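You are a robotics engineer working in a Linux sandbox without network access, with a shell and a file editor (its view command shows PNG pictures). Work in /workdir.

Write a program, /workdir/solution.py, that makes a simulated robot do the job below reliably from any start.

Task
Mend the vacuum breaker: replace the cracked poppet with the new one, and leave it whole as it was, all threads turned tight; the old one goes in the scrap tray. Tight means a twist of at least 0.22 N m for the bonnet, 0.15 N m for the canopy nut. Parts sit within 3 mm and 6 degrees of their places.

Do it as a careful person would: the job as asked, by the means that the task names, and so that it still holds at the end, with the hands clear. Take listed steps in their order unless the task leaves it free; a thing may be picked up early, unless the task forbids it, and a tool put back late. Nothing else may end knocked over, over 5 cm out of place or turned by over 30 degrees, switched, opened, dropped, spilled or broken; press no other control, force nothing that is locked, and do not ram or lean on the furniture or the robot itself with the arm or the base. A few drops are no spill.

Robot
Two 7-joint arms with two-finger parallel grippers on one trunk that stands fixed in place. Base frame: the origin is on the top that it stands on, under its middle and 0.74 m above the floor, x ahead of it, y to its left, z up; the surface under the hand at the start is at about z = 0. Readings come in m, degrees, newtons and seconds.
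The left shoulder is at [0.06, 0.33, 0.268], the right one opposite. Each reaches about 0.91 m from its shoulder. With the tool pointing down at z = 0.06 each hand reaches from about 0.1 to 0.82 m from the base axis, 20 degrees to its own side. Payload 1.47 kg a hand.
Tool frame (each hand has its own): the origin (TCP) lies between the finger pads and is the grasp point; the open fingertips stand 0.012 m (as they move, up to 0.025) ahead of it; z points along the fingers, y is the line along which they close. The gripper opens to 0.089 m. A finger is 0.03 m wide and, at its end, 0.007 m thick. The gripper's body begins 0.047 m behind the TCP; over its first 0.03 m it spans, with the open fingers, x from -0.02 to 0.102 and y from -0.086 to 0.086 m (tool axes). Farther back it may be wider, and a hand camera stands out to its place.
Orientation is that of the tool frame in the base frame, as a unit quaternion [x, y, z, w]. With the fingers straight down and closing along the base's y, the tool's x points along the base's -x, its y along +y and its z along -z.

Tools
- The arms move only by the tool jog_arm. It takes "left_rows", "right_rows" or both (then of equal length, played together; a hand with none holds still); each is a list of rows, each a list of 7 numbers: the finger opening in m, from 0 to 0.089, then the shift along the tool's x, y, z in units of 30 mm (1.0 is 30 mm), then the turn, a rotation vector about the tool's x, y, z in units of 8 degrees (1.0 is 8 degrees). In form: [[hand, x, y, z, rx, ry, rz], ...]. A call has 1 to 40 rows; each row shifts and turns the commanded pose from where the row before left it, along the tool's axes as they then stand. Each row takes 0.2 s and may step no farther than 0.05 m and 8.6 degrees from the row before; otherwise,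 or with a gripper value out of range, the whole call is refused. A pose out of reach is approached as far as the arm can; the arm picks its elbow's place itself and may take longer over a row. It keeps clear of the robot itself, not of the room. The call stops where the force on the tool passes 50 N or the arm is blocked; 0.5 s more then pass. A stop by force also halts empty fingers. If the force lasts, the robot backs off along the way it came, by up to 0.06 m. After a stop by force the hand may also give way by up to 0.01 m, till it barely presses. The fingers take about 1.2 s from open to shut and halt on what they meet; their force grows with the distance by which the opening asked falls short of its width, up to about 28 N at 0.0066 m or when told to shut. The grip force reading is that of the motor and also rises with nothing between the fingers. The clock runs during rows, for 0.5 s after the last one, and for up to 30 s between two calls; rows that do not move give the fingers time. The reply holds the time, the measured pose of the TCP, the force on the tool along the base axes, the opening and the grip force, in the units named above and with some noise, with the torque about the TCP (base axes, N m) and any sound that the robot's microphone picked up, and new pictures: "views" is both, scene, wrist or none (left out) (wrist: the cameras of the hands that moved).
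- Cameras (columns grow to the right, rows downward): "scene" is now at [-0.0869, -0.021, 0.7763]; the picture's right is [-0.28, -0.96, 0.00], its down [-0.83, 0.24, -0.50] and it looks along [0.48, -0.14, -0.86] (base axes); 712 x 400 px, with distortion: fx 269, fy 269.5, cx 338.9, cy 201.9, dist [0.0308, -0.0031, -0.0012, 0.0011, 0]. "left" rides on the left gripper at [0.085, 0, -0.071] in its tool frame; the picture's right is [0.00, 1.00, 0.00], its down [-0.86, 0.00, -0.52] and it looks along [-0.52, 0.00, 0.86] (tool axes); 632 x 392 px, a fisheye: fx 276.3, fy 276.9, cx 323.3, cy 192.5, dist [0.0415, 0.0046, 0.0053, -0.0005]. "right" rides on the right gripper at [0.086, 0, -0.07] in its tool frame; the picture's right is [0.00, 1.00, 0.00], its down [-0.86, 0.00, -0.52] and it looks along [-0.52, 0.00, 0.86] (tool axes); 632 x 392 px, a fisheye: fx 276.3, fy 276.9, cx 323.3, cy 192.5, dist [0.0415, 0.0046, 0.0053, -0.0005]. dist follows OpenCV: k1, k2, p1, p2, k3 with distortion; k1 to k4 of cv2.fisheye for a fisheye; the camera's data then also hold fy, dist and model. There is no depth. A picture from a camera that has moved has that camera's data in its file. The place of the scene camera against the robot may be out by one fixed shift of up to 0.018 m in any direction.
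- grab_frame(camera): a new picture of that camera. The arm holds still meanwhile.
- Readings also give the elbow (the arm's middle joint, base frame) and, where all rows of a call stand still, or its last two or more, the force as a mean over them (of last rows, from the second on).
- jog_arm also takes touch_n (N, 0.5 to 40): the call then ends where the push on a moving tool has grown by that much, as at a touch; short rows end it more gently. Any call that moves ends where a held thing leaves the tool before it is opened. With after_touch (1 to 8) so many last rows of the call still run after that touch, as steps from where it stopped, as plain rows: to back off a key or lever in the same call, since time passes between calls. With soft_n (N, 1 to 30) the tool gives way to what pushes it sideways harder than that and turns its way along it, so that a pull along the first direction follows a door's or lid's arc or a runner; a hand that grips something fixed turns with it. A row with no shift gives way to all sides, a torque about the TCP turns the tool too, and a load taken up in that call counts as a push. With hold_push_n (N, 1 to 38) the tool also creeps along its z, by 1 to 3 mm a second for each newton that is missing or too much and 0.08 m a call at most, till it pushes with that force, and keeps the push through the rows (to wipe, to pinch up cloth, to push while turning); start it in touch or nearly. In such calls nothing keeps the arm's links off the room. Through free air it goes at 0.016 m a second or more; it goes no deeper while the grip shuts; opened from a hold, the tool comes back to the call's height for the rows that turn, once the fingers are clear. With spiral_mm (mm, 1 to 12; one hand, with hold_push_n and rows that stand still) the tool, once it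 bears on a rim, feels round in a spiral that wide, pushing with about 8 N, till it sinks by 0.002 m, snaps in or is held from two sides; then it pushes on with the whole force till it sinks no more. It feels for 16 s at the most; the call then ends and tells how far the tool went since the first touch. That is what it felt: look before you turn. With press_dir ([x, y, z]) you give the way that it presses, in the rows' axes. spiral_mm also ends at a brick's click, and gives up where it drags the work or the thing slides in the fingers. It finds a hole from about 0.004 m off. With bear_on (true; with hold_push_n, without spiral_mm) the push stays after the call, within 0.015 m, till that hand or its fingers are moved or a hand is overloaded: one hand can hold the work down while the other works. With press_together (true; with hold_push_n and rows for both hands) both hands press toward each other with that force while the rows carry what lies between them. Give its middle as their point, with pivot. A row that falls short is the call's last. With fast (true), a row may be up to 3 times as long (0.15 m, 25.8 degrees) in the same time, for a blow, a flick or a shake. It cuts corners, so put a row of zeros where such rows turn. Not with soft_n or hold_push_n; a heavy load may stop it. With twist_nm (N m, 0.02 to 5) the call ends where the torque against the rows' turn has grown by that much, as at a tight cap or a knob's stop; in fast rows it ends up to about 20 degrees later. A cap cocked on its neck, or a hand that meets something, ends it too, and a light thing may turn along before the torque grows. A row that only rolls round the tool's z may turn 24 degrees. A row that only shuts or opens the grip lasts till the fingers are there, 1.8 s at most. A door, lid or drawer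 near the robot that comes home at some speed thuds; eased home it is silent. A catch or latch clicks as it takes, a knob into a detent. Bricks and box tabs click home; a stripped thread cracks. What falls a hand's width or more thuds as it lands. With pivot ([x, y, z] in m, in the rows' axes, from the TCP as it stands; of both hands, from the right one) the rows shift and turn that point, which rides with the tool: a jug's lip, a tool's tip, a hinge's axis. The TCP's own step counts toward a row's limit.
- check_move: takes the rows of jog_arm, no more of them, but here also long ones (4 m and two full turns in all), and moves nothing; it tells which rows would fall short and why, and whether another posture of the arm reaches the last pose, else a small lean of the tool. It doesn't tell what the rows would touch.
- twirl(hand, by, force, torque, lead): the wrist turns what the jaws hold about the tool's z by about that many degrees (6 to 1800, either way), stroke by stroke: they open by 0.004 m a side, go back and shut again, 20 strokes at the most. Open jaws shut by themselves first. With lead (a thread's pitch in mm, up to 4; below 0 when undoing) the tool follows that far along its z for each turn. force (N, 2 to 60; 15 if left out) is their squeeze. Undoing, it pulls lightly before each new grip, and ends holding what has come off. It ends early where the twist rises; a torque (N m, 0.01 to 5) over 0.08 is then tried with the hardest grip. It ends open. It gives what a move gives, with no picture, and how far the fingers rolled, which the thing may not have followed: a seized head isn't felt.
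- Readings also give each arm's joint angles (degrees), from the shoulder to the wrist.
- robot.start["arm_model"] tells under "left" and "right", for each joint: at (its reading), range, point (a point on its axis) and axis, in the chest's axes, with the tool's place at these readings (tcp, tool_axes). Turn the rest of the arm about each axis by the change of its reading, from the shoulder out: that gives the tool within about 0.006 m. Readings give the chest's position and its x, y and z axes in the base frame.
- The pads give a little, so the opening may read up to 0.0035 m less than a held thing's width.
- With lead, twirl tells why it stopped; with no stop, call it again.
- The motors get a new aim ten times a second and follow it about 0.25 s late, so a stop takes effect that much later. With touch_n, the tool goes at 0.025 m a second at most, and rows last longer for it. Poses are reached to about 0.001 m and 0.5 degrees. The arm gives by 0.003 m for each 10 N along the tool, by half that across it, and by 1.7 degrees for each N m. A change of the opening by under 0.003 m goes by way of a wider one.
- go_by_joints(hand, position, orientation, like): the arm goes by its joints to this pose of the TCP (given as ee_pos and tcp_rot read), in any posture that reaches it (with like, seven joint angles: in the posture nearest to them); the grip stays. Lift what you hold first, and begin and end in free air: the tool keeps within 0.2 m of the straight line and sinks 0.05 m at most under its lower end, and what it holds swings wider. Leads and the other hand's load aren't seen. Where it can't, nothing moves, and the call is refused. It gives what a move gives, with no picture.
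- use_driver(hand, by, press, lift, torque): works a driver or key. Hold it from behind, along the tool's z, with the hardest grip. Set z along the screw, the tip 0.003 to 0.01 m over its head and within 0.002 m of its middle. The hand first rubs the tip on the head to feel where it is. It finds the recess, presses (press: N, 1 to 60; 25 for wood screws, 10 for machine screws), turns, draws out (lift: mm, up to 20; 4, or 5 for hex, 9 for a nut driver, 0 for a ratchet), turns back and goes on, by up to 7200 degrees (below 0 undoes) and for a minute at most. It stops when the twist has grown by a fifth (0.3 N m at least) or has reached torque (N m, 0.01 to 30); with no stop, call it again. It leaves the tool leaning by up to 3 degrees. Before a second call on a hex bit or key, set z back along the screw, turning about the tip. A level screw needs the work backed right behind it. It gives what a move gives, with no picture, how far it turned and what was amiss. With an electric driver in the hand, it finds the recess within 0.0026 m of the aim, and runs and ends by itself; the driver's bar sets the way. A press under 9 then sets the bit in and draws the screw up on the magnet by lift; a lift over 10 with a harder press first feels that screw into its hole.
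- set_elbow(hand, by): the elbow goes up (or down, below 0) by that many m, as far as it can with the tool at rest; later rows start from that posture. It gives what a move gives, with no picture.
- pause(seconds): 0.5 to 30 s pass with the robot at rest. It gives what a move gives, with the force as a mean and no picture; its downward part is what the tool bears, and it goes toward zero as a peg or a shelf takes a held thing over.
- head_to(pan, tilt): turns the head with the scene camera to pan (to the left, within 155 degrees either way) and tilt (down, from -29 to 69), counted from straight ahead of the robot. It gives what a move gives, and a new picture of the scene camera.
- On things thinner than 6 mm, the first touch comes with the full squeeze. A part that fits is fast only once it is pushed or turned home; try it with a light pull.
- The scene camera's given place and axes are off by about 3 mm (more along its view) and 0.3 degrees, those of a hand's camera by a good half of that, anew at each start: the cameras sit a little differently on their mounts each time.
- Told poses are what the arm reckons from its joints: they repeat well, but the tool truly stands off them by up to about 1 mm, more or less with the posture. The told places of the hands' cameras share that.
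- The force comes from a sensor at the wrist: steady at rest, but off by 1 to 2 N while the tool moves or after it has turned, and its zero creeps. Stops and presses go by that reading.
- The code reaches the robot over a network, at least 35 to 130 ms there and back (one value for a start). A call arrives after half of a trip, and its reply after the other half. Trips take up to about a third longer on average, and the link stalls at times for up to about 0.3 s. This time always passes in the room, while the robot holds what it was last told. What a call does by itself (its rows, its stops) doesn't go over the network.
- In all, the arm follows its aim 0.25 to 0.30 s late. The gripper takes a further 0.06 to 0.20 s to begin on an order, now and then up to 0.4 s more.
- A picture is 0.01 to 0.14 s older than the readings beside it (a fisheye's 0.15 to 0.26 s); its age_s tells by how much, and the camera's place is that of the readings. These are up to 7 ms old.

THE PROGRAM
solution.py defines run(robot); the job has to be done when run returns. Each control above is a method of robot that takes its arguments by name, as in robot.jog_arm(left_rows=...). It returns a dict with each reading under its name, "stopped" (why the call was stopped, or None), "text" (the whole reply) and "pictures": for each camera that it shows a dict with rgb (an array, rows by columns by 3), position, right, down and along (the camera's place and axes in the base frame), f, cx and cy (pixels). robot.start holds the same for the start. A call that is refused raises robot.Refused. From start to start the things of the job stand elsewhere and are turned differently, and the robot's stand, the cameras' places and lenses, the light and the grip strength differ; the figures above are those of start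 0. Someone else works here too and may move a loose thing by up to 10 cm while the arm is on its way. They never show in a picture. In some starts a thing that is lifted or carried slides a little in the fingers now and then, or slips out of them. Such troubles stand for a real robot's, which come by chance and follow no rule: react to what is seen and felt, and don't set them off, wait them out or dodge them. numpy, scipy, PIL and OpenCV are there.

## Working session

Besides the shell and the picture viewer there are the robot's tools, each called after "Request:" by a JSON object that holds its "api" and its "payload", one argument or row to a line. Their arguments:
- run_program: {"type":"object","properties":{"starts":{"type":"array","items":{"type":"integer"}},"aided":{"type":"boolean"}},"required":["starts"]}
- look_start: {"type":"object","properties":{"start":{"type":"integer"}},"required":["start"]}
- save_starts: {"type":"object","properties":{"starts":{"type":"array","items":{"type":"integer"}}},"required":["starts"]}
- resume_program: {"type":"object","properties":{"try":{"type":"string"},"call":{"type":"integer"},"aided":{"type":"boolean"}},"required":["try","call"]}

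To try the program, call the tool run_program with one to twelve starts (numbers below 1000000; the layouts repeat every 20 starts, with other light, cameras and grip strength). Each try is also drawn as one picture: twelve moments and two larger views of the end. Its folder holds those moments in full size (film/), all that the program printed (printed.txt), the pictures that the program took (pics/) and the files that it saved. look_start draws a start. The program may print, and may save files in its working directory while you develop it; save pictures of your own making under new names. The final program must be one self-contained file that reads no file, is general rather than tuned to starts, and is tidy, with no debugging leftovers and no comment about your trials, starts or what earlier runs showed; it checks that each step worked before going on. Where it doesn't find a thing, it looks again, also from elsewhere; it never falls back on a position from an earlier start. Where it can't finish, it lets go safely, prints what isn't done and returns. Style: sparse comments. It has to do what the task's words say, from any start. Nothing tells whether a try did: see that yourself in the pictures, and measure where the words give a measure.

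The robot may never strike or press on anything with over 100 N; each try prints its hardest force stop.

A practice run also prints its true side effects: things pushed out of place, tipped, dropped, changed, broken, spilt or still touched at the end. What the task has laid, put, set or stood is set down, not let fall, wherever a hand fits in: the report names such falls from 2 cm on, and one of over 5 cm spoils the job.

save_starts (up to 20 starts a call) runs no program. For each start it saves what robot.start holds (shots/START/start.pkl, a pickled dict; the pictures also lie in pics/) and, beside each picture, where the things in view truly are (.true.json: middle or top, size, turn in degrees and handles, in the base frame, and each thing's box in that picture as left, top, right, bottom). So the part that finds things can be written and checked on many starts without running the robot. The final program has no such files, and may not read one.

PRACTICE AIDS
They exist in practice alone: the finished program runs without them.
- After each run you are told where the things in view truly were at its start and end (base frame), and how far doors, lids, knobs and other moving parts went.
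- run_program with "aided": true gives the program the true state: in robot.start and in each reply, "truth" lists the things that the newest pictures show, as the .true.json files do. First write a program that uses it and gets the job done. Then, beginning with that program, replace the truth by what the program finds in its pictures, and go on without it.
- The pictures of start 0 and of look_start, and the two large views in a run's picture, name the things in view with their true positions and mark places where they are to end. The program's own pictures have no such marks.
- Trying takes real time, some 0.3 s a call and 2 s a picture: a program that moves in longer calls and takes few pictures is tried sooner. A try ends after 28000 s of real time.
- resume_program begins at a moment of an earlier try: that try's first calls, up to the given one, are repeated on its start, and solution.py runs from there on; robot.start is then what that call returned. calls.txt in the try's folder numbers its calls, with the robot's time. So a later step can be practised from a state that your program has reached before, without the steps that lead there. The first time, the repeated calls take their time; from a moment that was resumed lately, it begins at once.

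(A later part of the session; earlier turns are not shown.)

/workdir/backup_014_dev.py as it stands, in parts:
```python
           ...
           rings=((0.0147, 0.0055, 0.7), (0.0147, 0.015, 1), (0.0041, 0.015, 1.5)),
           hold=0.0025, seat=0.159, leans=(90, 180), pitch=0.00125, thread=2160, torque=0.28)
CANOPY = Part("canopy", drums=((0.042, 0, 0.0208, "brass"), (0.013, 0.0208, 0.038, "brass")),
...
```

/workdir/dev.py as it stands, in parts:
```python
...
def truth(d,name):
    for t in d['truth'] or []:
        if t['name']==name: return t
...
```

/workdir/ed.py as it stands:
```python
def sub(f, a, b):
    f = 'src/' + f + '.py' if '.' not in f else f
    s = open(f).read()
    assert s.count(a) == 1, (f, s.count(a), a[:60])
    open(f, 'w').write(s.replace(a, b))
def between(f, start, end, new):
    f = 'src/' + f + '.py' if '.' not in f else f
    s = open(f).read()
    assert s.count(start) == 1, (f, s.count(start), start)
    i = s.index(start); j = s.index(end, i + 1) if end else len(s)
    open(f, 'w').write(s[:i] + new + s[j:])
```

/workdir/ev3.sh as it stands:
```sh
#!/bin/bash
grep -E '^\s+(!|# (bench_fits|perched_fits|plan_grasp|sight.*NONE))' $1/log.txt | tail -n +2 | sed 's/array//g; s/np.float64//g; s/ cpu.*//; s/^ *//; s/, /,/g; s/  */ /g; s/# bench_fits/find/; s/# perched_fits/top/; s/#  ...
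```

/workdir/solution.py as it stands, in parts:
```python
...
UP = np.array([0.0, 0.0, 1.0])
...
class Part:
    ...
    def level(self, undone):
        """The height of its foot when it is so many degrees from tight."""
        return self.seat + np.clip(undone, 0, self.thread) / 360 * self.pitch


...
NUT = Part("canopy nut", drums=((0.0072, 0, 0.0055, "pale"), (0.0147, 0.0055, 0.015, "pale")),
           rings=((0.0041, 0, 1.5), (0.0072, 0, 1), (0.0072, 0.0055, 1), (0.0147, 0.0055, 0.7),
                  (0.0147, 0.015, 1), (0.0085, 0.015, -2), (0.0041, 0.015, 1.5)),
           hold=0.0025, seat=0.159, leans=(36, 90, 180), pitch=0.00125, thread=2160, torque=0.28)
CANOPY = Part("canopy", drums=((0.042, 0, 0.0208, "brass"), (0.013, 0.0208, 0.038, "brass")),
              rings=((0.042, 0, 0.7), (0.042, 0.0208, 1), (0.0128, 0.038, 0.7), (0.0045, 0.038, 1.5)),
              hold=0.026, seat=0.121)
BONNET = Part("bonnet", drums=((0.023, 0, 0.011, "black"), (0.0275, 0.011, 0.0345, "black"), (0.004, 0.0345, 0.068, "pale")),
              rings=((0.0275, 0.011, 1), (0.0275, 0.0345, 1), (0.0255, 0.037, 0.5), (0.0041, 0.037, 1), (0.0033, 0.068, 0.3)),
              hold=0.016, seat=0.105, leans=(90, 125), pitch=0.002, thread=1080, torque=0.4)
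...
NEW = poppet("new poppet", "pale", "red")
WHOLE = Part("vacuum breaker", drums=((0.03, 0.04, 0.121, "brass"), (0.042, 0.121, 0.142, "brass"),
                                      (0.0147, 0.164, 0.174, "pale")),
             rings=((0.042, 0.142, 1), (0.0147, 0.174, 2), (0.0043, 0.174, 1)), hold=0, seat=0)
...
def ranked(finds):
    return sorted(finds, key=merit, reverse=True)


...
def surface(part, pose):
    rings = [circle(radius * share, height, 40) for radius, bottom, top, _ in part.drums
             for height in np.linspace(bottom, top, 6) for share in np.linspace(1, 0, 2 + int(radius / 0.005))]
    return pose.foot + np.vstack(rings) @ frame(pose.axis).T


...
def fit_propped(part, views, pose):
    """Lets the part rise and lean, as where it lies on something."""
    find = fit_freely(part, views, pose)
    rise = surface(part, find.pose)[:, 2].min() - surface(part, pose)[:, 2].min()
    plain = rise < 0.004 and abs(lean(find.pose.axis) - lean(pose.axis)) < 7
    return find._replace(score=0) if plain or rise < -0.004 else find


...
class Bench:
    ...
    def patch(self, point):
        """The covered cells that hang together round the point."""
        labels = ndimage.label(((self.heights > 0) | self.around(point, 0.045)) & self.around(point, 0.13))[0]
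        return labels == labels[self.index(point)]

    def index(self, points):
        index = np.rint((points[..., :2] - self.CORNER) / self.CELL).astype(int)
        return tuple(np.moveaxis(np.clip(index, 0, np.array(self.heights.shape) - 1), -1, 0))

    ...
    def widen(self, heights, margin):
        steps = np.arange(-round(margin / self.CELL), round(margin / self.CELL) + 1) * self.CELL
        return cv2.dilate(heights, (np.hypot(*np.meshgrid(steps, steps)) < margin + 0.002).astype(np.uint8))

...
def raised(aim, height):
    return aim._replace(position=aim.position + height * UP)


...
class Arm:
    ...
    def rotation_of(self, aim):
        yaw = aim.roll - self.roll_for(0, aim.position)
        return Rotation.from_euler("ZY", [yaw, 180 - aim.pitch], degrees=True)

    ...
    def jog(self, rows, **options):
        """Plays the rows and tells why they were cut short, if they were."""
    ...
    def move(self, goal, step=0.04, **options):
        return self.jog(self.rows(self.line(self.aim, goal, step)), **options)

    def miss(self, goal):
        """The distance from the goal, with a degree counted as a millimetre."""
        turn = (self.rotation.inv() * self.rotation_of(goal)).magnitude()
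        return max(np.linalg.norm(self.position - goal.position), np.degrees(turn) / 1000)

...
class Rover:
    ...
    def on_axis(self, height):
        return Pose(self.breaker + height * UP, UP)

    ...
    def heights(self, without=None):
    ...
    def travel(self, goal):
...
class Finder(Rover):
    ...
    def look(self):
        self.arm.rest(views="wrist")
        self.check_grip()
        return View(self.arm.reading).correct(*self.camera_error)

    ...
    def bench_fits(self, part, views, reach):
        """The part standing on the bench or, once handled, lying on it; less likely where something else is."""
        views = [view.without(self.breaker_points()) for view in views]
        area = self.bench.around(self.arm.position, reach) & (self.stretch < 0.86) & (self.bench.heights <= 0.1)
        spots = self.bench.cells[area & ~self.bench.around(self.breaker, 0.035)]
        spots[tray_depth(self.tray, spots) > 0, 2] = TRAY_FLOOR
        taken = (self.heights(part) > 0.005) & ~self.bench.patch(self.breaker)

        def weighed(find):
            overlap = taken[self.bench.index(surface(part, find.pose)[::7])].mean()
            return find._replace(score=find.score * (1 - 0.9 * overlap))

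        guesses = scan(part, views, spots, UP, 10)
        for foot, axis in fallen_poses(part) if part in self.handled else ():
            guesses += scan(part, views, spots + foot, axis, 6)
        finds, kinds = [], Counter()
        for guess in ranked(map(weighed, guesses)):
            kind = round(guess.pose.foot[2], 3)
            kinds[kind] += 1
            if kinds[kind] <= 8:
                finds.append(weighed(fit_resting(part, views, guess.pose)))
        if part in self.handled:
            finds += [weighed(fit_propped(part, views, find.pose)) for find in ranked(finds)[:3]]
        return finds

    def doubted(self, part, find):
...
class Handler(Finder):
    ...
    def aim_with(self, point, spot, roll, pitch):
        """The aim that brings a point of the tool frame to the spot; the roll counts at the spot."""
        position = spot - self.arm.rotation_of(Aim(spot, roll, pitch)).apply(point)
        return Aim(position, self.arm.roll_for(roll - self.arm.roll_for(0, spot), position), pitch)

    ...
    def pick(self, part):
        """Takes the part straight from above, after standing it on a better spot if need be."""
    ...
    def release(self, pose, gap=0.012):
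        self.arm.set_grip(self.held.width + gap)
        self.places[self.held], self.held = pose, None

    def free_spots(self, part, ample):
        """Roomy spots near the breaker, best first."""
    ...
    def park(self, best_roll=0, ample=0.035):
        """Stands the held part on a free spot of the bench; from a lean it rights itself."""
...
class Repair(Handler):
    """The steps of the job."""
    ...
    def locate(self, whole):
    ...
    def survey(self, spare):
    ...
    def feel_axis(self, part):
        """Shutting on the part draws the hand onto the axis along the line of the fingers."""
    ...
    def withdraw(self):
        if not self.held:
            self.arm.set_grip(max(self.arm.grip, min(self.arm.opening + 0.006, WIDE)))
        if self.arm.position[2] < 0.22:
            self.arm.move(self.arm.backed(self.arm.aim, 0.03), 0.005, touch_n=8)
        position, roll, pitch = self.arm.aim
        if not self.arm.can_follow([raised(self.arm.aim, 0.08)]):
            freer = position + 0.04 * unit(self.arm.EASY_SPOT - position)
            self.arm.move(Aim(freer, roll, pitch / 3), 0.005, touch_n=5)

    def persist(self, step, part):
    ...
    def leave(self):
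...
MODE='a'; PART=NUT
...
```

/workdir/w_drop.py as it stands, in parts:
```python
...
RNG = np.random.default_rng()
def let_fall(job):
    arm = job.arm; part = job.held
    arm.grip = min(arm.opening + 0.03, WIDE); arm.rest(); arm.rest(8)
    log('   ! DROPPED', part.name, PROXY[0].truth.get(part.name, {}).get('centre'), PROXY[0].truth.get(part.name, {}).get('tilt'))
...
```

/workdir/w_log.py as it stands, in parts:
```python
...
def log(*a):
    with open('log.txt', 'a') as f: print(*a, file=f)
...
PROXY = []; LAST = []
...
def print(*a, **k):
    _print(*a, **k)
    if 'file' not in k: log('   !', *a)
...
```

```bash
cd /workdir && grep -c check runs/023_start2/log.txt; grep check runs/023_start2/log.txt | head -3 | cut -c1-250; cat >> w_drop.py <<'E'
def work_c(self):
    self.locate(WHOLE); self.survey(NEW); self.feel_axis(NUT)
    part = PART; arm = self.arm
    if part is NEW: self.release(self.on_axis(NUT.seat)); self.arm.move(raised(self.arm.aim, 0.04))
    else:
        for p in (NUT, CANOPY, BONNET):
            self.persist(self.remove, p)
            if p is part: break
    self.persist(self.pick, part)
    for i in range(12):
        spot = next(self.free_spots(part, 0.09))
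        self.travel(self.aim_with(self.in_hand.foot, spot + RNG.uniform(0.07, 0.17) * UP, RNG.uniform(-60, 60), 0)); start = arm.aim
        d = RNG.uniform(0, 2 * np.pi); a = RNG.uniform(10, 25); n = int(a / 7) + 1
        rows = [[0.0, 0, 0, 0, float(np.cos(d) * a / n / 8), float(np.sin(d) * a / n / 8), 0]] * n
        arm.jog(rows); let_fall(self); self.held = None; arm.move(start)
        t = self.arm.reading['time_s']
        try: self.persist(lambda part: self.held and self.park() or self.pick(part), part)
        except Trouble as e: print('FAILED', i, e); break
        self.look()
        log('   ! RECOVERED', i, round(self.arm.reading['time_s'] - t), PROXY[0].truth[part.name]['tilt'])
        if self.arm.reading['time_s'] > 800: break
    self.leave()
if MODE == 'c': Repair.work = work_c
E
(cat src/*.py w_log.py; echo "MODE='c'; PART=NUT"; cat w_drop.py) > solution.py && python3 -c "import solution"
```

```text
104
91    check left hand would fall short: row 17, 18, 19, 20, 21, 22 (row 17: the arm would meet the other arm; short by 0.0 m and 18.0 degrees; no clear posture reaches the last pose from here; it does with the tool turned by [-24.0, 10.0, -15.0] degr
92    check left hand would fall short: row 16, 17, 18, 19, 20, 21 (row 16: the arm would meet the other arm; short by 0.0 m and 17.0 degrees; no clear posture reaches the last pose from here; it does with the tool turned by [-10.0, -3.0, -11.0] degr
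93    check left hand would fall short: row 17, 18, 19, 20, 21, 22 (row 17: the arm would meet the other arm; short by 0.0 m and 18.0 degrees; no clear posture reaches the last pose from here; it does with the tool turned by [-24.0, 10.0, -15.0] degr
```

Request:
{"api": "run_program", "payload": {
  "starts": [2,5,9,13],
  "aided": true
}}

```text
start 2: the program ran to its end; ended at 384 s after 405 calls; force stops 0; side effects: none; picture: runs/024_start2/film.png
truly, at the start (base frame, m): new poppet middle [0.206, -0.2, 0.029], turned 27.0 degrees; canopy middle [0.37, -0.073, 0.14], turned -90.0 degrees; canopy nut middle [0.37, -0.073, 0.167], turned -90.0 degrees; scrap top [0.23, -0.023, 0.004], turned -90.0 degrees; faucet handle middle [0.375, 0.092, 0.017], turned -90.0 degrees; leaflet middle [0.572, -0.248, 0.133], turned -86.0 degrees; blue cartridge middle [0.295, 0.092, 0.025], turned -90.0 degrees; red button middle [0.375, 0.167, 0.008], turned -90.0 degrees; spout cap middle [0.45, 0.162, 0.01], turned -90.0 degrees; bonnet nut middle [0.295, 0.167, 0.011], turned -90.0 degrees; handle flange middle [0.215, 0.092, 0.019], turned -90.0 degrees; scrap tray middle [0.23, -0.023, 0.014], turned -90.0 degrees; seat seal middle [0.215, 0.167, 0.005], turned -90.0 degrees
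truly, at the end (base frame, m): new poppet middle [0.206, -0.2, 0.029], turned 27.0 degrees; canopy middle [0.37, -0.073, 0.14], turned -90.0 degrees; bonnet middle [0.37, -0.073, 0.139], turned -90.0 degrees; canopy nut middle [0.048, -0.198, 0.008], turned -137.0 degrees; scrap top [0.23, -0.023, 0.004], turned -90.0 degrees; scrap tray middle [0.23, -0.023, 0.014], turned -90.0 degrees; handle flange middle [0.215, 0.092, 0.019], turned -90.0 degrees; blue cartridge middle [0.295, 0.092, 0.025], turned -90.0 degrees; seat seal middle [0.215, 0.167, 0.005], turned -90.0 degrees; faucet handle middle [0.375, 0.092, 0.017], turned -90.0 degrees; bonnet nut middle [0.295, 0.167, 0.011], turned -90.0 degrees
Trying again: the hand cannot get at the canopy nut.
Trying again: the arm fell short.
Trying again: the hand cannot get at the canopy nut.
Trying again: the arm fell short.
FAILED 1 the hand cannot get at the canopy nut

start 5: the program ran to its end; ended at 514 s after 276 calls; force stops 0; side effects: none; picture: runs/024_start5/film.png
truly, at the start (base frame, m): new poppet middle [0.157, -0.196, 0.029], turned -112.0 degrees; canopy middle [0.32, -0.073, 0.14], turned -90.0 degrees; bonnet middle [0.32, -0.073, 0.139], turned -90.0 degrees; canopy nut middle [0.32, -0.073, 0.167], turned -90.0 degrees; scrap top [0.169, -0.069, 0.004], turned -179.0 degrees; leaflet middle [0.526, -0.227, 0.133], turned -91.0 degrees; faucet handle middle [0.325, 0.092, 0.017], turned -90.0 degrees; spout cap middle [0.4, 0.162, 0.01], turned -90.0 degrees; red button middle [0.325, 0.167, 0.008], turned -90.0 degrees; blue cartridge middle [0.245, 0.092, 0.025], turned -90.0 degrees
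truly, at the end (base frame, m): new poppet middle [0.157, -0.196, 0.029], turned -112.0 degrees; canopy middle [0.32, -0.073, 0.14], turned -90.0 degrees; bonnet middle [0.32, -0.073, 0.139], turned -90.0 degrees; canopy nut middle [0.285, -0.192, 0.008], turned -94.0 degrees; scrap top [0.169, -0.069, 0.004], turned -179.0 degrees; scrap tray middle [0.169, -0.069, 0.014], turned -179.0 degrees; leaflet middle [0.526, -0.227, 0.133], turned -91.0 degrees; blue cartridge middle [0.245, 0.092, 0.025], turned -90.0 degrees; faucet handle middle [0.325, 0.092, 0.017], turned -90.0 degrees; handle flange middle [0.165, 0.092, 0.019], turned -90.0 degrees
Trying again: the hand cannot get at the canopy nut.
answer
Refused: row 1 steps farther than a row can; nothing moved

start 9: the program ran to its end; ended at 199 s after 104 calls; force stops 0; side effects: none; picture: runs/024_start9/film.png
truly, at the start (base frame, m): new poppet middle [0.377, 0.017, 0.029], turned 30.0 degrees; canopy middle [0.37, -0.073, 0.14], turned -90.0 degrees; canopy nut middle [0.37, -0.073, 0.167], turned -90.0 degrees; scrap top [0.262, -0.021, 0.004], turned -125.0 degrees; faucet handle middle [0.375, 0.092, 0.017], turned -90.0 degrees; leaflet middle [0.569, -0.261, 0.133], turned -88.0 degrees; blue cartridge middle [0.295, 0.092, 0.025], turned -90.0 degrees; red button middle [0.375, 0.167, 0.008], turned -90.0 degrees
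truly, at the end (base frame, m): new poppet middle [0.377, 0.017, 0.029], turned 30.0 degrees; canopy middle [0.37, -0.073, 0.14], turned -90.0 degrees; bonnet middle [0.37, -0.073, 0.139], turned -90.0 degrees; canopy nut middle [0.162, -0.207, 0.008], turned 13.0 degrees; scrap top [0.262, -0.021, 0.004], turned -125.0 degrees; scrap tray middle [0.262, -0.021, 0.014], turned -125.0 degrees; handle flange middle [0.215, 0.092, 0.019], turned -90.0 degrees; blue cartridge middle [0.295, 0.092, 0.025], turned -90.0 degrees; faucet handle middle [0.375, 0.092, 0.017], turned -90.0 degrees; leaflet middle [0.569, -0.261, 0.133], turned -88.0 degrees; seat seal middle [0.215, 0.167, 0.005], turned -90.0 degrees; bonnet nut middle [0.295, 0.167, 0.011], turned -90.0 degrees; red button middle [0.375, 0.167, 0.008], turned -90.0 degrees; spout cap middle [0.45, 0.162, 0.01], turned -90.0 degrees
answer
Refused: row 1 steps farther than a row can; nothing moved

start 13: the program ran to its end; ended at 213 s after 111 calls; force stops 0; side effects: none; picture: runs/024_start13/film.png
truly, at the start (base frame, m): new poppet middle [0.284, -0.131, 0.029], turned -47.0 degrees; canopy middle [0.37, -0.073, 0.14], turned -90.0 degrees; bonnet middle [0.37, -0.073, 0.139], turned -90.0 degrees; canopy nut middle [0.37, -0.073, 0.167], turned -90.0 degrees; scrap top [0.173, -0.125, 0.004], turned -77.0 degrees; faucet handle middle [0.375, 0.092, 0.017], turned -90.0 degrees; leaflet middle [0.538, -0.178, 0.133], turned -87.0 degrees; blue cartridge middle [0.295, 0.092, 0.025], turned -90.0 degrees; red button middle [0.375, 0.167, 0.008], turned -90.0 degrees; spout cap middle [0.45, 0.162, 0.01], turned -90.0 degrees; handle flange middle [0.215, 0.092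, 0.019], turned -90.0 degrees; bonnet nut middle [0.295, 0.167, 0.011], turned -90.0 degrees
truly, at the end (base frame, m): new poppet middle [0.284, -0.131, 0.029], turned -47.0 degrees; canopy middle [0.37, -0.073, 0.14], turned -89.0 degrees; bonnet middle [0.37, -0.073, 0.139], turned -90.0 degrees; canopy nut middle [0.176, -0.243, 0.008], turned -52.0 degrees; scrap top [0.173, -0.125, 0.004], turned -77.0 degrees; scrap tray middle [0.173, -0.125, 0.014], turned -77.0 degrees; leaflet middle [0.538, -0.178, 0.133], turned -87.0 degrees; blue cartridge middle [0.295, 0.092, 0.025], turned -90.0 degrees; handle flange middle [0.215, 0.092, 0.019], turned -90.0 degrees; faucet handle middle [0.375, 0.092, 0.017], turned -90.0 degrees
answer
Refused: row 1 steps farther than a row can; nothing moved
```

```bash
cd /workdir; for s in 2 5 9 13; do echo == $s; ./ev3.sh runs/024_start$s 120; done
```

```text
== 2
 grasp [ 0.275,-0.131, 0.027],-105,0,0.049,1.6
! DROPPED nut [0.094,-0.166,0.008] 0
find nut mid [ 0.094 -0.166 0.007] lean 0 err [ 0.9 -0.4 -0.5] tilt 0 s0.54 c0.00 e0.56
 grasp [ 0.094,-0.166, 0.027],105,0,0.049,0.7
! RECOVERED 0 33 1
! DROPPED nut [0.048,-0.198,0.008] 180
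find nut mid [ 0.049 -0.198 0.007] lean 180 err [ 1.4 -0.8 -0.5] tilt 180 s0.61 c0.00 e0.62
! the hand cannot get at the nut.
find nut mid [ 0.049 -0.198 0.007] lean 180 err [ 1.4 -0.6 -0.5] tilt 180 s0.58 c0.00 e0.59
 grasp [ 0.052 ,-0.198 , 0.030],105,30,0.049,22.5
! the arm fell short.
! the hand cannot get at the nut.
find nut mid [ 0.049 -0.198 0.007] lean 180 err [ 1.6 -0.1 -0.5] tilt 180 s0.50 c0.00 e0.52
 grasp [ 0.052,-0.197, 0.030],105,30,0.049,22.5
! the arm fell short.
! FAILED 1 the hand cannot get at the nut
== 5
 grasp [0.28 ,0.034,0.027],135,0,0.049,1.6
! DROPPED nut [0.263,-0.273,0.008] 0
find nut mid [ 0.263 -0.273 0.008] lean 7 err [ 0.7 -0.6 0.5] tilt 0 s0.54 c0.00 e0.67
 grasp [ 0.263,-0.274, 0.028],-75,0,0.049,0.8
# sight nut NONE truth [0.203,-0.352,0.008],0 0.02 c0.00 e0.14 [ 0.266 -0.27 0.016] l173
find nut mid [ 0.203 -0.355 0.010] lean 36 err [ 0.9 -3. 2.3] tilt 0 s0.53 c0.00 e0.57
! the hand cannot get at the nut.
find nut mid [ 0.203 -0.354 0.007] lean 20 err [ 0.2 -2.1 -0.3] tilt 0 s0.51 c0.00 e0.67
 grasp [ 0.203 ,-0.355, 0.027],60,0,0.049,1.0
! RECOVERED 0 121 0
! DROPPED nut [0.231,-0.223,0.008] 180
find nut mid [ 0.231 -0.222 0.007] lean 180 err [ 0.4 0.6 -0.5] tilt 180 s0.43 c0.00 e0.45
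 grasp [ 0.230,-0.222, 0.029],-120,15,0.049,17.8
find nut mid [0.008 0.157 0.007] lean 23 err [-2.5 0.3 -0.4] tilt 0 s0.37 c0.00 e0.61
 grasp [0.008,0.153,0.027],-136,-15,0.049,4.1
# sight nut NONE truth [0.011,0.157,0.008],0 0.22 c0.81 e0.23 [0.01 0.153 0.001] l23
find nut mid [ 0.251 -0.260 0.007] lean 0 err [-0. -0.7 -0.5] tilt 0 s0.58 c0.00 e0.59
 grasp [ 0.251 ,-0.260, 0.027],75,0,0.049,0.8
! RECOVERED 1 178 0
! DROPPED nut [0.285,-0.192,0.008] 4
! answer
== 9
 grasp [ 0.280,-0.140, 0.027],-105,0,0.049,3.6
! DROPPED nut [0.162,-0.207,0.008] 180
! answer
== 13
 grasp [ 0.275,-0.011, 0.027],-150,0,0.049,0.0
! DROPPED nut [0.176,-0.243,0.008] 180
! answer
```

```bash
cd /workdir && grep -v '^[0-9]* *check' runs/024_start5/log.txt | awk '/DROPPED/{n++} n==2' | sed 's/ q7 .* o / o /; s/\(can\|bon\|new\|tray\):\[[^]]*\],[-0-9]*,[0-9]*//g' | cut -c1-170 | head -70; grep -ho 'nut:\[[^]]*\],[-0-9]*,[0-9]*' runs/*/log.txt | awk -F'[],]' '$3<0.02{print $NF}' | sort -n | uniq -c | tr '\n' ' '
```

```text
   ! DROPPED canopy nut [0.231, -0.223, 0.008] 180
168 327.2 nut work_c.move [0.2516, -0.2705, 0.1428] o 0.0591   
169 328.3 nut work_c.pick.search.set_grip.rest [0.2517, -0.2708, 0.1439] o 0.0888   
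171 332.4 nut work_c.pick.search.lookouts.travel [0.2501, -0.27, 0.2193] o 0.0888   
172 333.2 nut work_c.pick.search.look.rest [0.2501, -0.2699, 0.2191] o 0.0888   
174 337.8 nut work_c.pick.search.lookouts.travel [0.2506, -0.2699, 0.2188] o 0.0888   
175 338.6 nut work_c.pick.search.look.rest [0.2506, -0.2699, 0.2189] o 0.0888   
177 343.2 nut work_c.pick.search.lookouts.travel [0.2503, -0.2704, 0.2192] o 0.0888   
178 344.0 nut work_c.pick.search.look.rest [0.2503, -0.2703, 0.2193] o 0.0888   
   # bench_fits canopy nut mid [ 0.2314 -0.2224  0.0075] lean 180 err [ 0.4  0.6 -0.5] tilt 180 s0.43 c0.00 e0.45 (0.53 c0.78 e0.58 [ 0.231 -0.222  0.014] l176) cpu 12.1
   # plan_grasp (array([ 0.2303, -0.2222,  0.0297]), -120, 15, 0.049, np.float64(17.8), False) cpu 0.3
185 358.2 nut work_c.pick.seize.set_grip.rest [0.2503, -0.2703, 0.2192] o 0.0488   
186 360.8 nut work_c.pick.seize.travel [0.2095, -0.2166, 0.1096] o 0.0488   
187 361.6 nut work_c.pick.seize.sight.bench_view.look.rest [0.2094, -0.2166, 0.1095] o 0.0488   
   # sight canopy nut mid [ 0.232  -0.2224  0.0075] lean 180 err [ 1.   0.6 -0.5] tilt 180 (0.51 c0.78 e0.55 [ 0.232 -0.222  0.015] l180) cpu 0.3
188 362.7 nut work_c.pick.seize.move [0.2101, -0.2175, 0.1104] o 0.0488   
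189 366.6 nut work_c.pick.seize.move [0.231, -0.2223, 0.0301] o 0.0488   
190 367.4 nut work_c.pick.seize.sight.bench_view.look.rest [0.2313, -0.2224, 0.03] o 0.0488   
   # sight canopy nut mid [ 0.2323 -0.2218  0.0075] lean 180 err [ 1.3  1.2 -0.5] tilt 180 (0.42 c0.67 e0.51 [ 0.232 -0.222  0.015] l180) cpu 0.3
191 369.3 nut work_c.pick.seize.set_grip.rest [0.2312, -0.2224, 0.0301] o 0.0297  nut:[0.231, -0.223, 0.008],-155,180  
192 371.1 nut work_c.pick.seize.move [0.2108, -0.2178, 0.1103] o 0.0297  nut:[0.211, -0.218, 0.088],-157,180  
   # placing_aim (array([ 0.25, -0.26,  0.  ]), -58, None) cpu 0.0
   # placing_aim (array([ 0.045, -0.165,  0.   ]), -58, None) cpu 0.0
   # placing_aim (array([ 0.  , -0.17,  0.  ]), -58, None) cpu 0.0
   # placing_aim (array([ 0.295, -0.27 ,  0.   ]), -58, None) cpu 0.0
   # placing_aim (array([0.04 , 0.155, 0.   ]), -58, None) cpu 0.0
   # placing_aim (array([-0.005,  0.17 ,  0.   ]), -58, (-109, -58)) cpu 0.0
194 377.9 nut work_c.pick.park.travel [0.0065, 0.1612, 0.1122] o 0.0297  nut:[-0.01, 0.174, 0.105],-148,107  
195 378.7 nut work_c.pick.park.spot_is_free.bench_view.look.rest [0.0064, 0.1612, 0.1122] o 0.0297   
   # spot_is_free (np.True_, array([-0.005,  0.17 ,  0.   ])) cpu 0.2
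196 384.3 nut work_c.pick.park.set_down.lower [0.0069, 0.1607, 0.0262] o 0.0297  nut:[-0.01, 0.174, 0.019],-148,107 STOP stopped in row 24 (left hand): the force on the t
197 385.1 nut work_c.pick.park.set_down.lower.rest [0.0068, 0.1609, 0.0262] o 0.0297  nut:[-0.011, 0.174, 0.019],-148,107  
   # lower -0.6 cpu 0.0
198 386.0 nut work_c.pick.park.set_down.release.set_grip.rest [0.0056, 0.1614, 0.0261] o 0.0416  nut:[0.011, 0.157, 0.008],-83,0  
199 387.8 nut work_c.pick.park.set_down.move [0.0743, 0.11, 0.079] o 0.0416   
200 389.4 nut work_c.pick.search.set_grip.rest [0.0741, 0.1105, 0.0791] o 0.0883   
202 393.5 nut work_c.pick.search.lookouts.travel [0.1246, 0.1454, 0.2196] o 0.0883   
203 394.2 nut work_c.pick.search.look.rest [0.1246, 0.1453, 0.2196] o 0.0883   
205 398.9 nut work_c.pick.search.lookouts.travel [0.125, 0.1451, 0.2198] o 0.0883   
206 399.6 nut work_c.pick.search.look.rest [0.125, 0.1451, 0.2198] o 0.0883   
208 404.2 nut work_c.pick.search.lookouts.travel [0.125, 0.1449, 0.2203] o 0.0883   
209 405.0 nut work_c.pick.search.look.rest [0.125, 0.1449, 0.2203] o 0.0883   
   # bench_fits canopy nut mid [0.0085 0.1573 0.0076] lean 23 err [-2.5  0.3 -0.4] tilt 0 s0.37 c0.00 e0.61 (0.47 c0.62 e0.61 [0.006 0.157 0.001] l23) cpu 16.5
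   # plan_grasp (array([0.0088, 0.1532, 0.0277]), -136, -15, 0.049, np.float64(4.1), False) cpu 0.7
236 424.8 nut work_c.pick.seize.set_grip.rest [0.125, 0.1449, 0.2203] o 0.0497   
237 433.4 nut work_c.pick.seize.travel [0.0376, 0.1361, 0.1303] o 0.0497   
238 436.8 nut work_c.pick.seize.travel [0.0192, 0.1335, 0.1109] o 0.0497   
239 437.6 nut work_c.pick.seize.sight.bench_view.look.rest [0.0191, 0.1336, 0.1109] o 0.0497   
   # sight canopy nut mid [0.0094 0.1572 0.0076] lean 23 err [-1.6  0.2 -0.4] tilt 0 (0.43 c0.76 e0.47 [0.007 0.157 0.001] l23) cpu 0.3
240 438.6 nut work_c.pick.seize.move [0.0199, 0.1338, 0.1118] o 0.0497   
241 443.7 nut work_c.pick.seize.move [0.0093, 0.1535, 0.0284] o 0.0497   
242 444.5 nut work_c.pick.seize.sight.bench_view.look.rest [0.0094, 0.1534, 0.0286] o 0.0497   
   # sight canopy nut NONE truth ([0.011, 0.157, 0.008], 0) (0.22 c0.81 e0.23 [0.01  0.153 0.001] l23) cpu 0.3
243 446.1 nut work_c.pick.seize.set_grip.rest [0.0095, 0.1534, 0.0285] o 0.0292  nut:[0.008, 0.155, 0.008],-79,0  
244 447.9 nut work_c.pick.seize.move [0.0193, 0.1336, 0.1106] o 0.0292  nut:[0.018, 0.135, 0.09],-75,0  
   # placing_aim (array([ 0.25, -0.26,  0.  ]), -5, (-120, -5)) cpu 0.1
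246 453.9 nut work_c.pick.park.travel [0.2491, -0.2598, 0.1145] o 0.0292  nut:[0.25, -0.26, 0.093],-30,10  
247 454.7 nut work_c.pick.park.spot_is_free.bench_view.look.rest [0.249, -0.2596, 0.1144] o 0.0292   
   # spot_is_free (np.True_, array([ 0.25, -0.26,  0.  ])) cpu 0.2
248 460.2 nut work_c.pick.park.set_down.lower [0.2497, -0.2606, 0.03] o 0.0292  nut:[0.25, -0.261, 0.009],-30,10 STOP stopped in row 24 (left hand): the force on the tool
249 460.9 nut work_c.pick.park.set_down.lower.rest [0.2497, -0.2606, 0.03] o 0.0292   
   # lower 0.8 cpu 0.0
250 461.9 nut work_c.pick.park.set_down.release.set_grip.rest [0.2497, -0.2596, 0.0302] o 0.0412  nut:[0.251, -0.26, 0.008],-27,0  
251 463.5 nut work_c.pick.park.set_down.move [0.2571, -0.2616, 0.1109] o 0.0412   
252 464.9 nut work_c.pick.search.set_grip.rest [0.2565, -0.2617, 0.1103] o 0.0888   
254 466.9 nut work_c.pick.search.lookouts.travel [0.255, -0.2597, 0.2198] o 0.0888   
255 467.7 nut work_c.pick.search.look.rest [0.2552, -0.2597, 0.22] o 0.0888   
257 472.4 nut work_c.pick.search.lookouts.travel [0.2554, -0.2597, 0.2198] o 0.0888   
258 473.2 nut work_c.pick.search.look.rest [0.2554, -0.2597, 0.2198] o 0.0888   
260 477.8 nut work_c.pick.search.lookouts.travel [0.2552, -0.2601, 0.2201] o 0.0888   
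    257 0      11 1       1 4       1 10       1 34       1 90       2 107       1 159       2 169      11 180 
```

```bash
cd /workdir && python3 - <<'E'
from ed import *
sub('a_parts','leans=(36, 90, 180)','leans=(90, 180)')
sub('f_hand','''        if part in self.handled:
            finds += [weighed(fit_propped(part, views, find.pose)) for find in ranked(finds)[:3]]
        return finds
''','''        props = self.bench.widen(heights, 0.005) > 0
        for find in ranked(finds)[:3] if part in self.handled else ():
            if props[self.bench.index(surface(part, find.pose))].any():
                finds.append(weighed(fit_propped(part, views, find.pose)))
        return finds
''')
sub('f_hand','''        taken = (self.heights(part) > 0.005) & ~self.bench.patch(self.breaker)
''','''        heights = self.heights(part)
        taken = (heights > 0.005) & ~self.bench.patch(self.breaker)
''')
sub('e_arm','''    def miss(self, goal):''','''    def level(self):
        """Takes out any sideways tilt, which an aim cannot express."""
        turn = np.degrees((self.ordered[1].inv() * self.rotation_of(self.aim)).as_rotvec())
        count = int(np.linalg.norm(turn) / 2)
        self.jog([[float(self.grip), 0, 0, 0, *(turn / count / 8).tolist()] for _ in range(count)])

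    def miss(self, goal):''')
sub('g_job','''        position, roll, pitch = self.arm.aim
''','''        self.arm.level()
        position, roll, pitch = self.arm.aim
''')
sub('w_drop.py','self.held = None; arm.move(start)','self.held = None; arm.level()')
sub('w_drop.py','spot = next(self.free_spots(part, 0.09))','spot = next(self.free_spots(part, 0.05))')
E
(cat src/*.py w_log.py; echo "MODE='c'; PART=NUT"; cat w_drop.py) > solution.py && python3 -c "import solution"
```

```text
(no output)
```

Request:
{"api": "run_program", "payload": {
  "starts": [2,5,9,13],
  "aided": true
}}

```text
start 2: the program ran to its end; ended at 855 s after 409 calls; force stops 0; side effects: none; picture: runs/025_start2/film.png
truly, at the start (base frame, m): new poppet middle [0.206, -0.2, 0.029], turned 27.0 degrees; canopy middle [0.37, -0.073, 0.14], turned -90.0 degrees; canopy nut middle [0.37, -0.073, 0.167], turned -90.0 degrees; scrap top [0.23, -0.023, 0.004], turned -90.0 degrees; faucet handle middle [0.375, 0.092, 0.017], turned -90.0 degrees; leaflet middle [0.572, -0.248, 0.133], turned -86.0 degrees; blue cartridge middle [0.295, 0.092, 0.025], turned -90.0 degrees; red button middle [0.375, 0.167, 0.008], turned -90.0 degrees; spout cap middle [0.45, 0.162, 0.01], turned -90.0 degrees; bonnet nut middle [0.295, 0.167, 0.011], turned -90.0 degrees; handle flange middle [0.215, 0.092, 0.019], turned -90.0 degrees; scrap tray middle [0.23, -0.023, 0.014], turned -90.0 degrees; seat seal middle [0.215, 0.167, 0.005], turned -90.0 degrees
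truly, at the end (base frame, m): new poppet middle [0.204, -0.2, 0.029], turned 27.0 degrees; canopy middle [0.37, -0.073, 0.14], turned -90.0 degrees; bonnet middle [0.37, -0.073, 0.139], turned -90.0 degrees; canopy nut middle [0.273, -0.13, 0.008], turned -50.0 degrees; scrap top [0.23, -0.023, 0.004], turned -90.0 degrees; scrap tray middle [0.23, -0.023, 0.014], turned -90.0 degrees; blue cartridge middle [0.295, 0.092, 0.025], turned -90.0 degrees; handle flange middle [0.215, 0.092, 0.019], turned -90.0 degrees; faucet handle middle [0.375, 0.092, 0.017], turned -90.0 degrees; leaflet middle [0.572, -0.248, 0.133], turned -86.0 degrees; bonnet nut middle [0.295, 0.167, 0.011], turned -90.0 degrees; seat seal middle [0.215, 0.167, 0.005], turned -90.0 degrees; red button middle [0.375, 0.167, 0.008], turned -90.0 degrees; spout cap middle [0.45, 0.162, 0.01], turned -90.0 degrees
Trying again: the arm fell short.

start 5: the program ran to its end; ended at 306 s after 160 calls; force stops 0; side effects: none; picture: runs/025_start5/film.png
truly, at the start (base frame, m): new poppet middle [0.157, -0.196, 0.029], turned -112.0 degrees; canopy middle [0.32, -0.073, 0.14], turned -90.0 degrees; bonnet middle [0.32, -0.073, 0.139], turned -90.0 degrees; canopy nut middle [0.32, -0.073, 0.167], turned -90.0 degrees; scrap top [0.169, -0.069, 0.004], turned -179.0 degrees; leaflet middle [0.526, -0.227, 0.133], turned -91.0 degrees; faucet handle middle [0.325, 0.092, 0.017], turned -90.0 degrees; spout cap middle [0.4, 0.162, 0.01], turned -90.0 degrees; red button middle [0.325, 0.167, 0.008], turned -90.0 degrees; blue cartridge middle [0.245, 0.092, 0.025], turned -90.0 degrees
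truly, at the end (base frame, m): new poppet middle [0.157, -0.196, 0.029], turned -112.0 degrees; canopy middle [0.32, -0.073, 0.14], turned -90.0 degrees; bonnet middle [0.32, -0.073, 0.139], turned -90.0 degrees; canopy nut middle [0.298, -0.196, 0.011], turned 64.0 degrees; scrap top [0.169, -0.069, 0.004], turned -179.0 degrees; leaflet middle [0.526, -0.227, 0.133], turned -91.0 degrees; scrap tray middle [0.169, -0.069, 0.014], turned -179.0 degrees; faucet handle middle [0.325, 0.092, 0.017], turned -90.0 degrees; blue cartridge middle [0.245, 0.092, 0.025], turned -90.0 degrees; handle flange middle [0.165, 0.092, 0.019], turned -90.0 degrees
Trying again: the hand cannot get at the canopy nut.
Trying again: the hand cannot get at the canopy nut.
Trying again: the hand cannot get at the canopy nut.
Trying again: the hand cannot get at the canopy nut.
FAILED 0 the hand cannot get at the canopy nut

start 9: the program ran to its end; ended at 199 s after 101 calls; force stops 0; side effects: none; picture: runs/025_start9/film.png
truly, at the start (base frame, m): new poppet middle [0.377, 0.017, 0.029], turned 30.0 degrees; canopy middle [0.37, -0.073, 0.14], turned -90.0 degrees; canopy nut middle [0.37, -0.073, 0.167], turned -90.0 degrees; scrap top [0.262, -0.021, 0.004], turned -125.0 degrees; faucet handle middle [0.375, 0.092, 0.017], turned -90.0 degrees; leaflet middle [0.569, -0.261, 0.133], turned -88.0 degrees; blue cartridge middle [0.295, 0.092, 0.025], turned -90.0 degrees; red button middle [0.375, 0.167, 0.008], turned -90.0 degrees
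truly, at the end (base frame, m): new poppet middle [0.377, 0.017, 0.029], turned 30.0 degrees; canopy middle [0.37, -0.073, 0.14], turned -90.0 degrees; bonnet middle [0.37, -0.073, 0.139], turned -90.0 degrees; canopy nut middle [0.267, -0.155, 0.008], turned -62.0 degrees; scrap top [0.262, -0.021, 0.004], turned -125.0 degrees; scrap tray middle [0.262, -0.021, 0.014], turned -125.0 degrees; blue cartridge middle [0.295, 0.092, 0.025], turned -90.0 degrees; handle flange middle [0.215, 0.092, 0.019], turned -90.0 degrees; faucet handle middle [0.375, 0.092, 0.017], turned -90.0 degrees; leaflet middle [0.569, -0.261, 0.133], turned -88.0 degrees; bonnet nut middle [0.295, 0.167, 0.011], turned -90.0 degrees; seat seal middle [0.215, 0.167, 0.005], turned -90.0 degrees; red button middle [0.375, 0.167, 0.008], turned -90.0 degrees; spout cap middle [0.45, 0.162, 0.01], turned -90.0 degrees
(f"the {part.name} is not in the fingers")
<run_path>.Trouble: the canopy nut is not in the fingers

start 13: the program ran to its end; ended at 354 s after 281 calls; force stops 0; side effects: none; picture: runs/025_start13/film.png
truly, at the start (base frame, m): new poppet middle [0.284, -0.131, 0.029], turned -47.0 degrees; canopy middle [0.37, -0.073, 0.14], turned -90.0 degrees; bonnet middle [0.37, -0.073, 0.139], turned -90.0 degrees; canopy nut middle [0.37, -0.073, 0.167], turned -90.0 degrees; scrap top [0.173, -0.125, 0.004], turned -77.0 degrees; faucet handle middle [0.375, 0.092, 0.017], turned -90.0 degrees; leaflet middle [0.538, -0.178, 0.133], turned -87.0 degrees; blue cartridge middle [0.295, 0.092, 0.025], turned -90.0 degrees; red button middle [0.375, 0.167, 0.008], turned -90.0 degrees; spout cap middle [0.45, 0.162, 0.01], turned -90.0 degrees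; handle flange middle [0.215, 0.092, 0.019], turned -90.0 degrees; bonnet nut middle [0.295, 0.167, 0.011], turned -90.0 degrees
truly, at the end (base frame, m): new poppet middle [0.284, -0.131, 0.029], turned -47.0 degrees; canopy middle [0.37, -0.073, 0.14], turned -90.0 degrees; bonnet middle [0.37, -0.073, 0.139], turned -90.0 degrees; canopy nut middle [0.239, -0.007, 0.008], turned -29.0 degrees; scrap top [0.173, -0.125, 0.004], turned -77.0 degrees; scrap tray middle [0.173, -0.125, 0.014], turned -77.0 degrees; handle flange middle [0.215, 0.092, 0.019], turned -90.0 degrees; blue cartridge middle [0.295, 0.092, 0.025], turned -90.0 degrees; seat seal middle [0.215, 0.167, 0.005], turned -90.0 degrees; faucet handle middle [0.375, 0.092, 0.017], turned -90.0 degrees; bonnet nut middle [0.295, 0.167, 0.011], turned -90.0 degrees; red button middle [0.375, 0.167, 0.008], turned -90.0 degrees; spout cap middle [0.45, 0.162, 0.01], turned -90.0 degrees; leaflet middle [0.538, -0.178, 0.133], turned -87.0 degrees; swivel spout middle [0.235, 0.34, 0.053], turned 0.0 degrees; spout rest middle [0.235, 0.377, 0.025], turned -90.0 degrees
Trying again: the canopy nut was not found.
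Trying again: the canopy nut was not found.
Trying again: the canopy nut was not found.
Trying again: the canopy nut was not found.
FAILED 0 the canopy nut was not found
The hand could not be drawn back fully: the arm fell short.
```

```bash
cd /workdir; for s in 2 5 9 13; do echo == $s; ./ev3.sh runs/025_start$s 120; done; awk '/DROPPED/{n++} n==1' runs/025_start13/log.txt | cut -c1-230 | head -14
```

```text
== 2
 grasp [ 0.274,-0.130, 0.027],-105,0,0.049,3.6
! DROPPED nut [0.372,-0.235,0.008] 180
find nut mid [ 0.372 -0.235 0.007] lean 180 err [ 0.4 -0.4 -0.5] tilt 180 s0.46 c0.00 e0.45
 grasp [ 0.372,-0.236, 0.029],-45,15,0.049,18.5
find nut mid [0.065 0.131 0.007] lean 180 err [-1.1 -0.1 -0.5] tilt 0 s0.35 c0.00 e0.46
 grasp [0.067,0.129,0.030],30,30,0.049,15.8
find nut mid [0.051 0.151 0.014] lean 90 err [ 3.3 -3.9 -0.3] tilt 90 s0.20 c0.00 e0.29
find nut mid [ 0.334 -0.028 0.007] lean 180 err [ 286.1 -183. -7.5] tilt 90 s0.23 c0.00 e0.37
find nut mid [ 0.387 -0.120 0.014] lean 90 err [ 339.2 -275.9 -0.3] tilt 90 s0.20 c0.00 e0.28
top nut mid [ 0.374 -0.071 0.155] lean 42 err [ 326.5 -226.3 140.8] tilt 90 s0.04 c0.00 e0.13
find nut mid [ 0.336 -0.172 0.007] lean 180 err [ 288.3 -327.8 -7.5] tilt 90 s0.17 c0.00 e0.29
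find nut mid [ 0.330 -0.030 0.014] lean 90 err [ 282.4 -185.8 -0.3] tilt 90 s0.18 c0.00 e0.29
find nut mid [0.049 0.151 0.014] lean 90 err [ 1.5 -3.3 -0.3] tilt 90 s0.29 c0.00 e0.41
find nut mid [ 0.401 -0.016 0.014] lean 90 err [ 353.8 -171.6 -0.3] tilt 90 s0.20 c0.00 e0.32
 grasp [0.047,0.154,0.029],-142,0,0.049,5.5
! the arm fell short.
find nut mid [0.054 0.15 0.007] lean 180 err [-0.1 -1. -0.5] tilt 180 s0.55 c0.00 e0.64
 grasp [0.056,0.147,0.030],30,30,0.049,15.8
# sight nut NONE truth [0.04,0.096,0.008],180 0.01 c-0.00 e0.05 [0.055 0.151 0.015] l180
find nut mid [0.04 0.095 0.007] lean 180 err [ 0. -0.2 -0.5] tilt 180 s0.52 c0.00 e0.60
 grasp [0.04 ,0.095,0.026],150,0,0.049,22.4
find nut mid [0.045 0.169 0.007] lean 180 err [ 0.3 1. -0.5] tilt 180 s0.58 c0.00 e0.65
 grasp [0.047,0.167 ,0.030],46,30,0.049,15.8
find nut mid [0.049 0.156 0.014] lean 90 err [-0.1 0.5 -0.3] tilt 90 s0.43 c0.00 e0.47
 grasp [0.050,0.155,0.029],-148,-15,0.049,7.9
find nut mid [0.056 0.148 0.007] lean 0 err [ 0. 0.7 -0.5] tilt 0 s0.52 c0.00 e0.59
 grasp [0.056 ,0.148,0.027],120,0,0.049,0.7
! RECOVERED 0 591 0
! DROPPED nut [0.236,-0.186,0.009] 14
find nut mid [ 0.235 -0.186 0.007 ] lean 14 err [-0.5 -0.1 -2. ] tilt 14 s0.36 c0.00 e0.58
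 grasp [ 0.240,-0.184, 0.027],-93,-13.80897811793272,0.049,5.3
! RECOVERED 1 37 14
== 5
 grasp [0.279,0.034,0.027],135,0,0.049,0.4
! DROPPED nut [0.298,-0.196,0.011] 167
find nut mid [ 0.298 -0.196 0.007] lean 180 err [ 0.2 -0.4 -3.5] tilt 167 s0.41 c0.00 e0.52
! the hand cannot get at the nut.
find nut mid [ 0.298 -0.196 0.007] lean 180 err [ 0.2 -0.3 -3.5] tilt 167 s0.40 c0.00 e0.51
! the hand cannot get at the nut.
find nut mid [ 0.298 -0.196 0.007] lean 180 err [ 0.5 -0.3 -3.5] tilt 167 s0.43 c0.00 e0.55
! the hand cannot get at the nut.
find nut mid [ 0.298 -0.196 0.007] lean 180 err [ 0.6 -0.4 -3.5] tilt 167 s0.44 c0.00 e0.56
! the hand cannot get at the nut.
find nut mid [ 0.298 -0.196 0.007] lean 180 err [ 0.6 -0.2 -3.5] tilt 167 s0.44 c0.00 e0.56
! FAILED 0 the hand cannot get at the nut
== 9
 grasp [ 0.281 ,-0.14 , 0.027],-105,0,0.049,3.6
! f"the {part.name} is not in the fingers"
== 13
 grasp [ 0.275,-0.040, 0.027],-135,0,0.049,1.6
! DROPPED nut [0.314,0.01,0.008] 180
find nut mid [0.313 0.009 0.007] lean 180 err [-0.9 -0.6 -0.5] tilt 180 s0.50 c0.00 e0.50
 grasp [0.313,0.009,0.026],150,0,0.049,25.6
! the nut was not found.
find nut mid [0.150 0.025 0.007] lean 180 err [-0.5 0.3 -0.5] tilt 180 s0.60 c0.00 e0.63
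 grasp [0.149,0.023 ,0.030],-45,30,0.049,15.3
! the nut was not found.
! the nut was not found.
! the nut was not found.
! FAILED 0 the nut was not found
! The hand could not be drawn back fully: the arm fell short.
   ! DROPPED canopy nut [0.314, 0.01, 0.008] 180
105 208.6 nut work_c.level [0.2602, -0.0153, 0.1649] q7 -9.9 F [0.2, -0.3, -0.3] Tz 0.0 o 0.06   
106 209.8 nut work_c.pick.search.set_grip.rest [0.2601, -0.0154, 0.1644] q7 -9.9 F [0.38, -0.12, -0.34] Tz -0.01 o 0.0888   
108 214.2 nut work_c.pick.search.lookouts.travel [0.2605, -0.0155, 0.2201] q7 -123.4 F [0.21, -0.06, -0.09] Tz -0.01 o 0.0888   
109 215.0 nut work_c.pick.search.look.rest [0.2605, -0.0155, 0.22] q7 -123.4 F [0.23, -0.06, -0.15] Tz -0.01 o 0.0888   
111 219.7 nut work_c.pick.search.lookouts.travel [0.26, -0.0157, 0.2203] q7 -6.4 F [0.38, -0.22, -0.36] Tz 0.0 o 0.0888   
112 220.6 nut work_c.pick.search.look.rest [0.2599, -0.0157, 0.2202] q7 -6.4 F [0.44, -0.13, -0.32] Tz 0.0 o 0.0888   
114 225.3 nut work_c.pick.search.lookouts.travel [0.2605, -0.0156, 0.2201] q7 109.5 F [0.32, -0.11, -0.28] Tz -0.01 o 0.0888   
115 226.1 nut work_c.pick.search.look.rest [0.2604, -0.0156, 0.22] q7 109.5 F [0.25, -0.14, -0.41] Tz -0.01 o 0.0888   
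   # bench_fits canopy nut mid [0.3131 0.0094 0.0075] lean 180 err [-0.9 -0.6 -0.5] tilt 180 s0.50 c0.00 e0.50 (0.50 c0.85 e0.50 [0.313 0.009 0.015] l180) cpu 5.2
   # plan_grasp (array([0.3131, 0.0094, 0.0267]), 150, 0, 0.049, np.float64(25.6), False) cpu 0.2
117 233.2 nut work_c.pick.seize.set_grip.rest [0.2604, -0.0156, 0.22] q7 109.5 F [0.47, -0.21, -0.4] Tz 0.0 o 0.0488   
118 235.6 nut work_c.pick.seize.travel [0.3137, 0.009, 0.1104] q7 149.0 F [0.5, -0.2, -0.3] Tz -0.02 o 0.0488   
119 236.5 nut work_c.pick.seize.sight.bench_view.look.rest [0.3138, 0.0091, 0.1106] q7 149.0 F [0.62, -0.19, -0.4] Tz -0.01 o 0.0488   
```

```bash
cd /workdir && cat src/*.py > solution.py && python3 -c "import solution" && cp solution.py backup_026.py; grep -B6 -A1 'is not in the' runs/025_start9/log.txt | sed 's/ q7 .* o / o /; s/\(can\|bon\|new\|tray\):\[[^]]*\],[-0-9]*,[0-9]*//g' | cut -c1-170 | head -8
```

```text
97 188.2 nut work_c.pick.seize.sight.bench_view.look.rest [0.2807, -0.1403, 0.0281] o 0.049   
   # sight canopy nut mid [ 0.2808 -0.1398  0.0075] lean 0 err [-0.2  0.2 -0.5] tilt 0 (0.67 c0.85 e0.67 [ 0.281 -0.14   0.   ] l0) cpu 0.3
98 189.9 nut work_c.pick.seize.set_grip.rest [0.2814, -0.1406, 0.0282] o 0.0296  nut:[0.281, -0.141, 0.008],137,0  
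99 191.7 nut work_c.pick.seize.move [0.2814, -0.1408, 0.111] o 0.0296  nut:[0.281, -0.141, 0.09],137,0  
100 197.4 nut work_c.travel [0.2646, -0.1551, 0.1025] o 0.0  nut:[0.267, -0.155, 0.008],-62,0 STOP stopped in row 24 (left hand): the held thing left the tool; the comman
101 199.1 nut work_c.travel.rest [0.2646, -0.1551, 0.1025] o 0.0   
   ! (f"the {part.name} is not in the fingers")
<run_path>.Trouble: the canopy nut is not in the fingers
```

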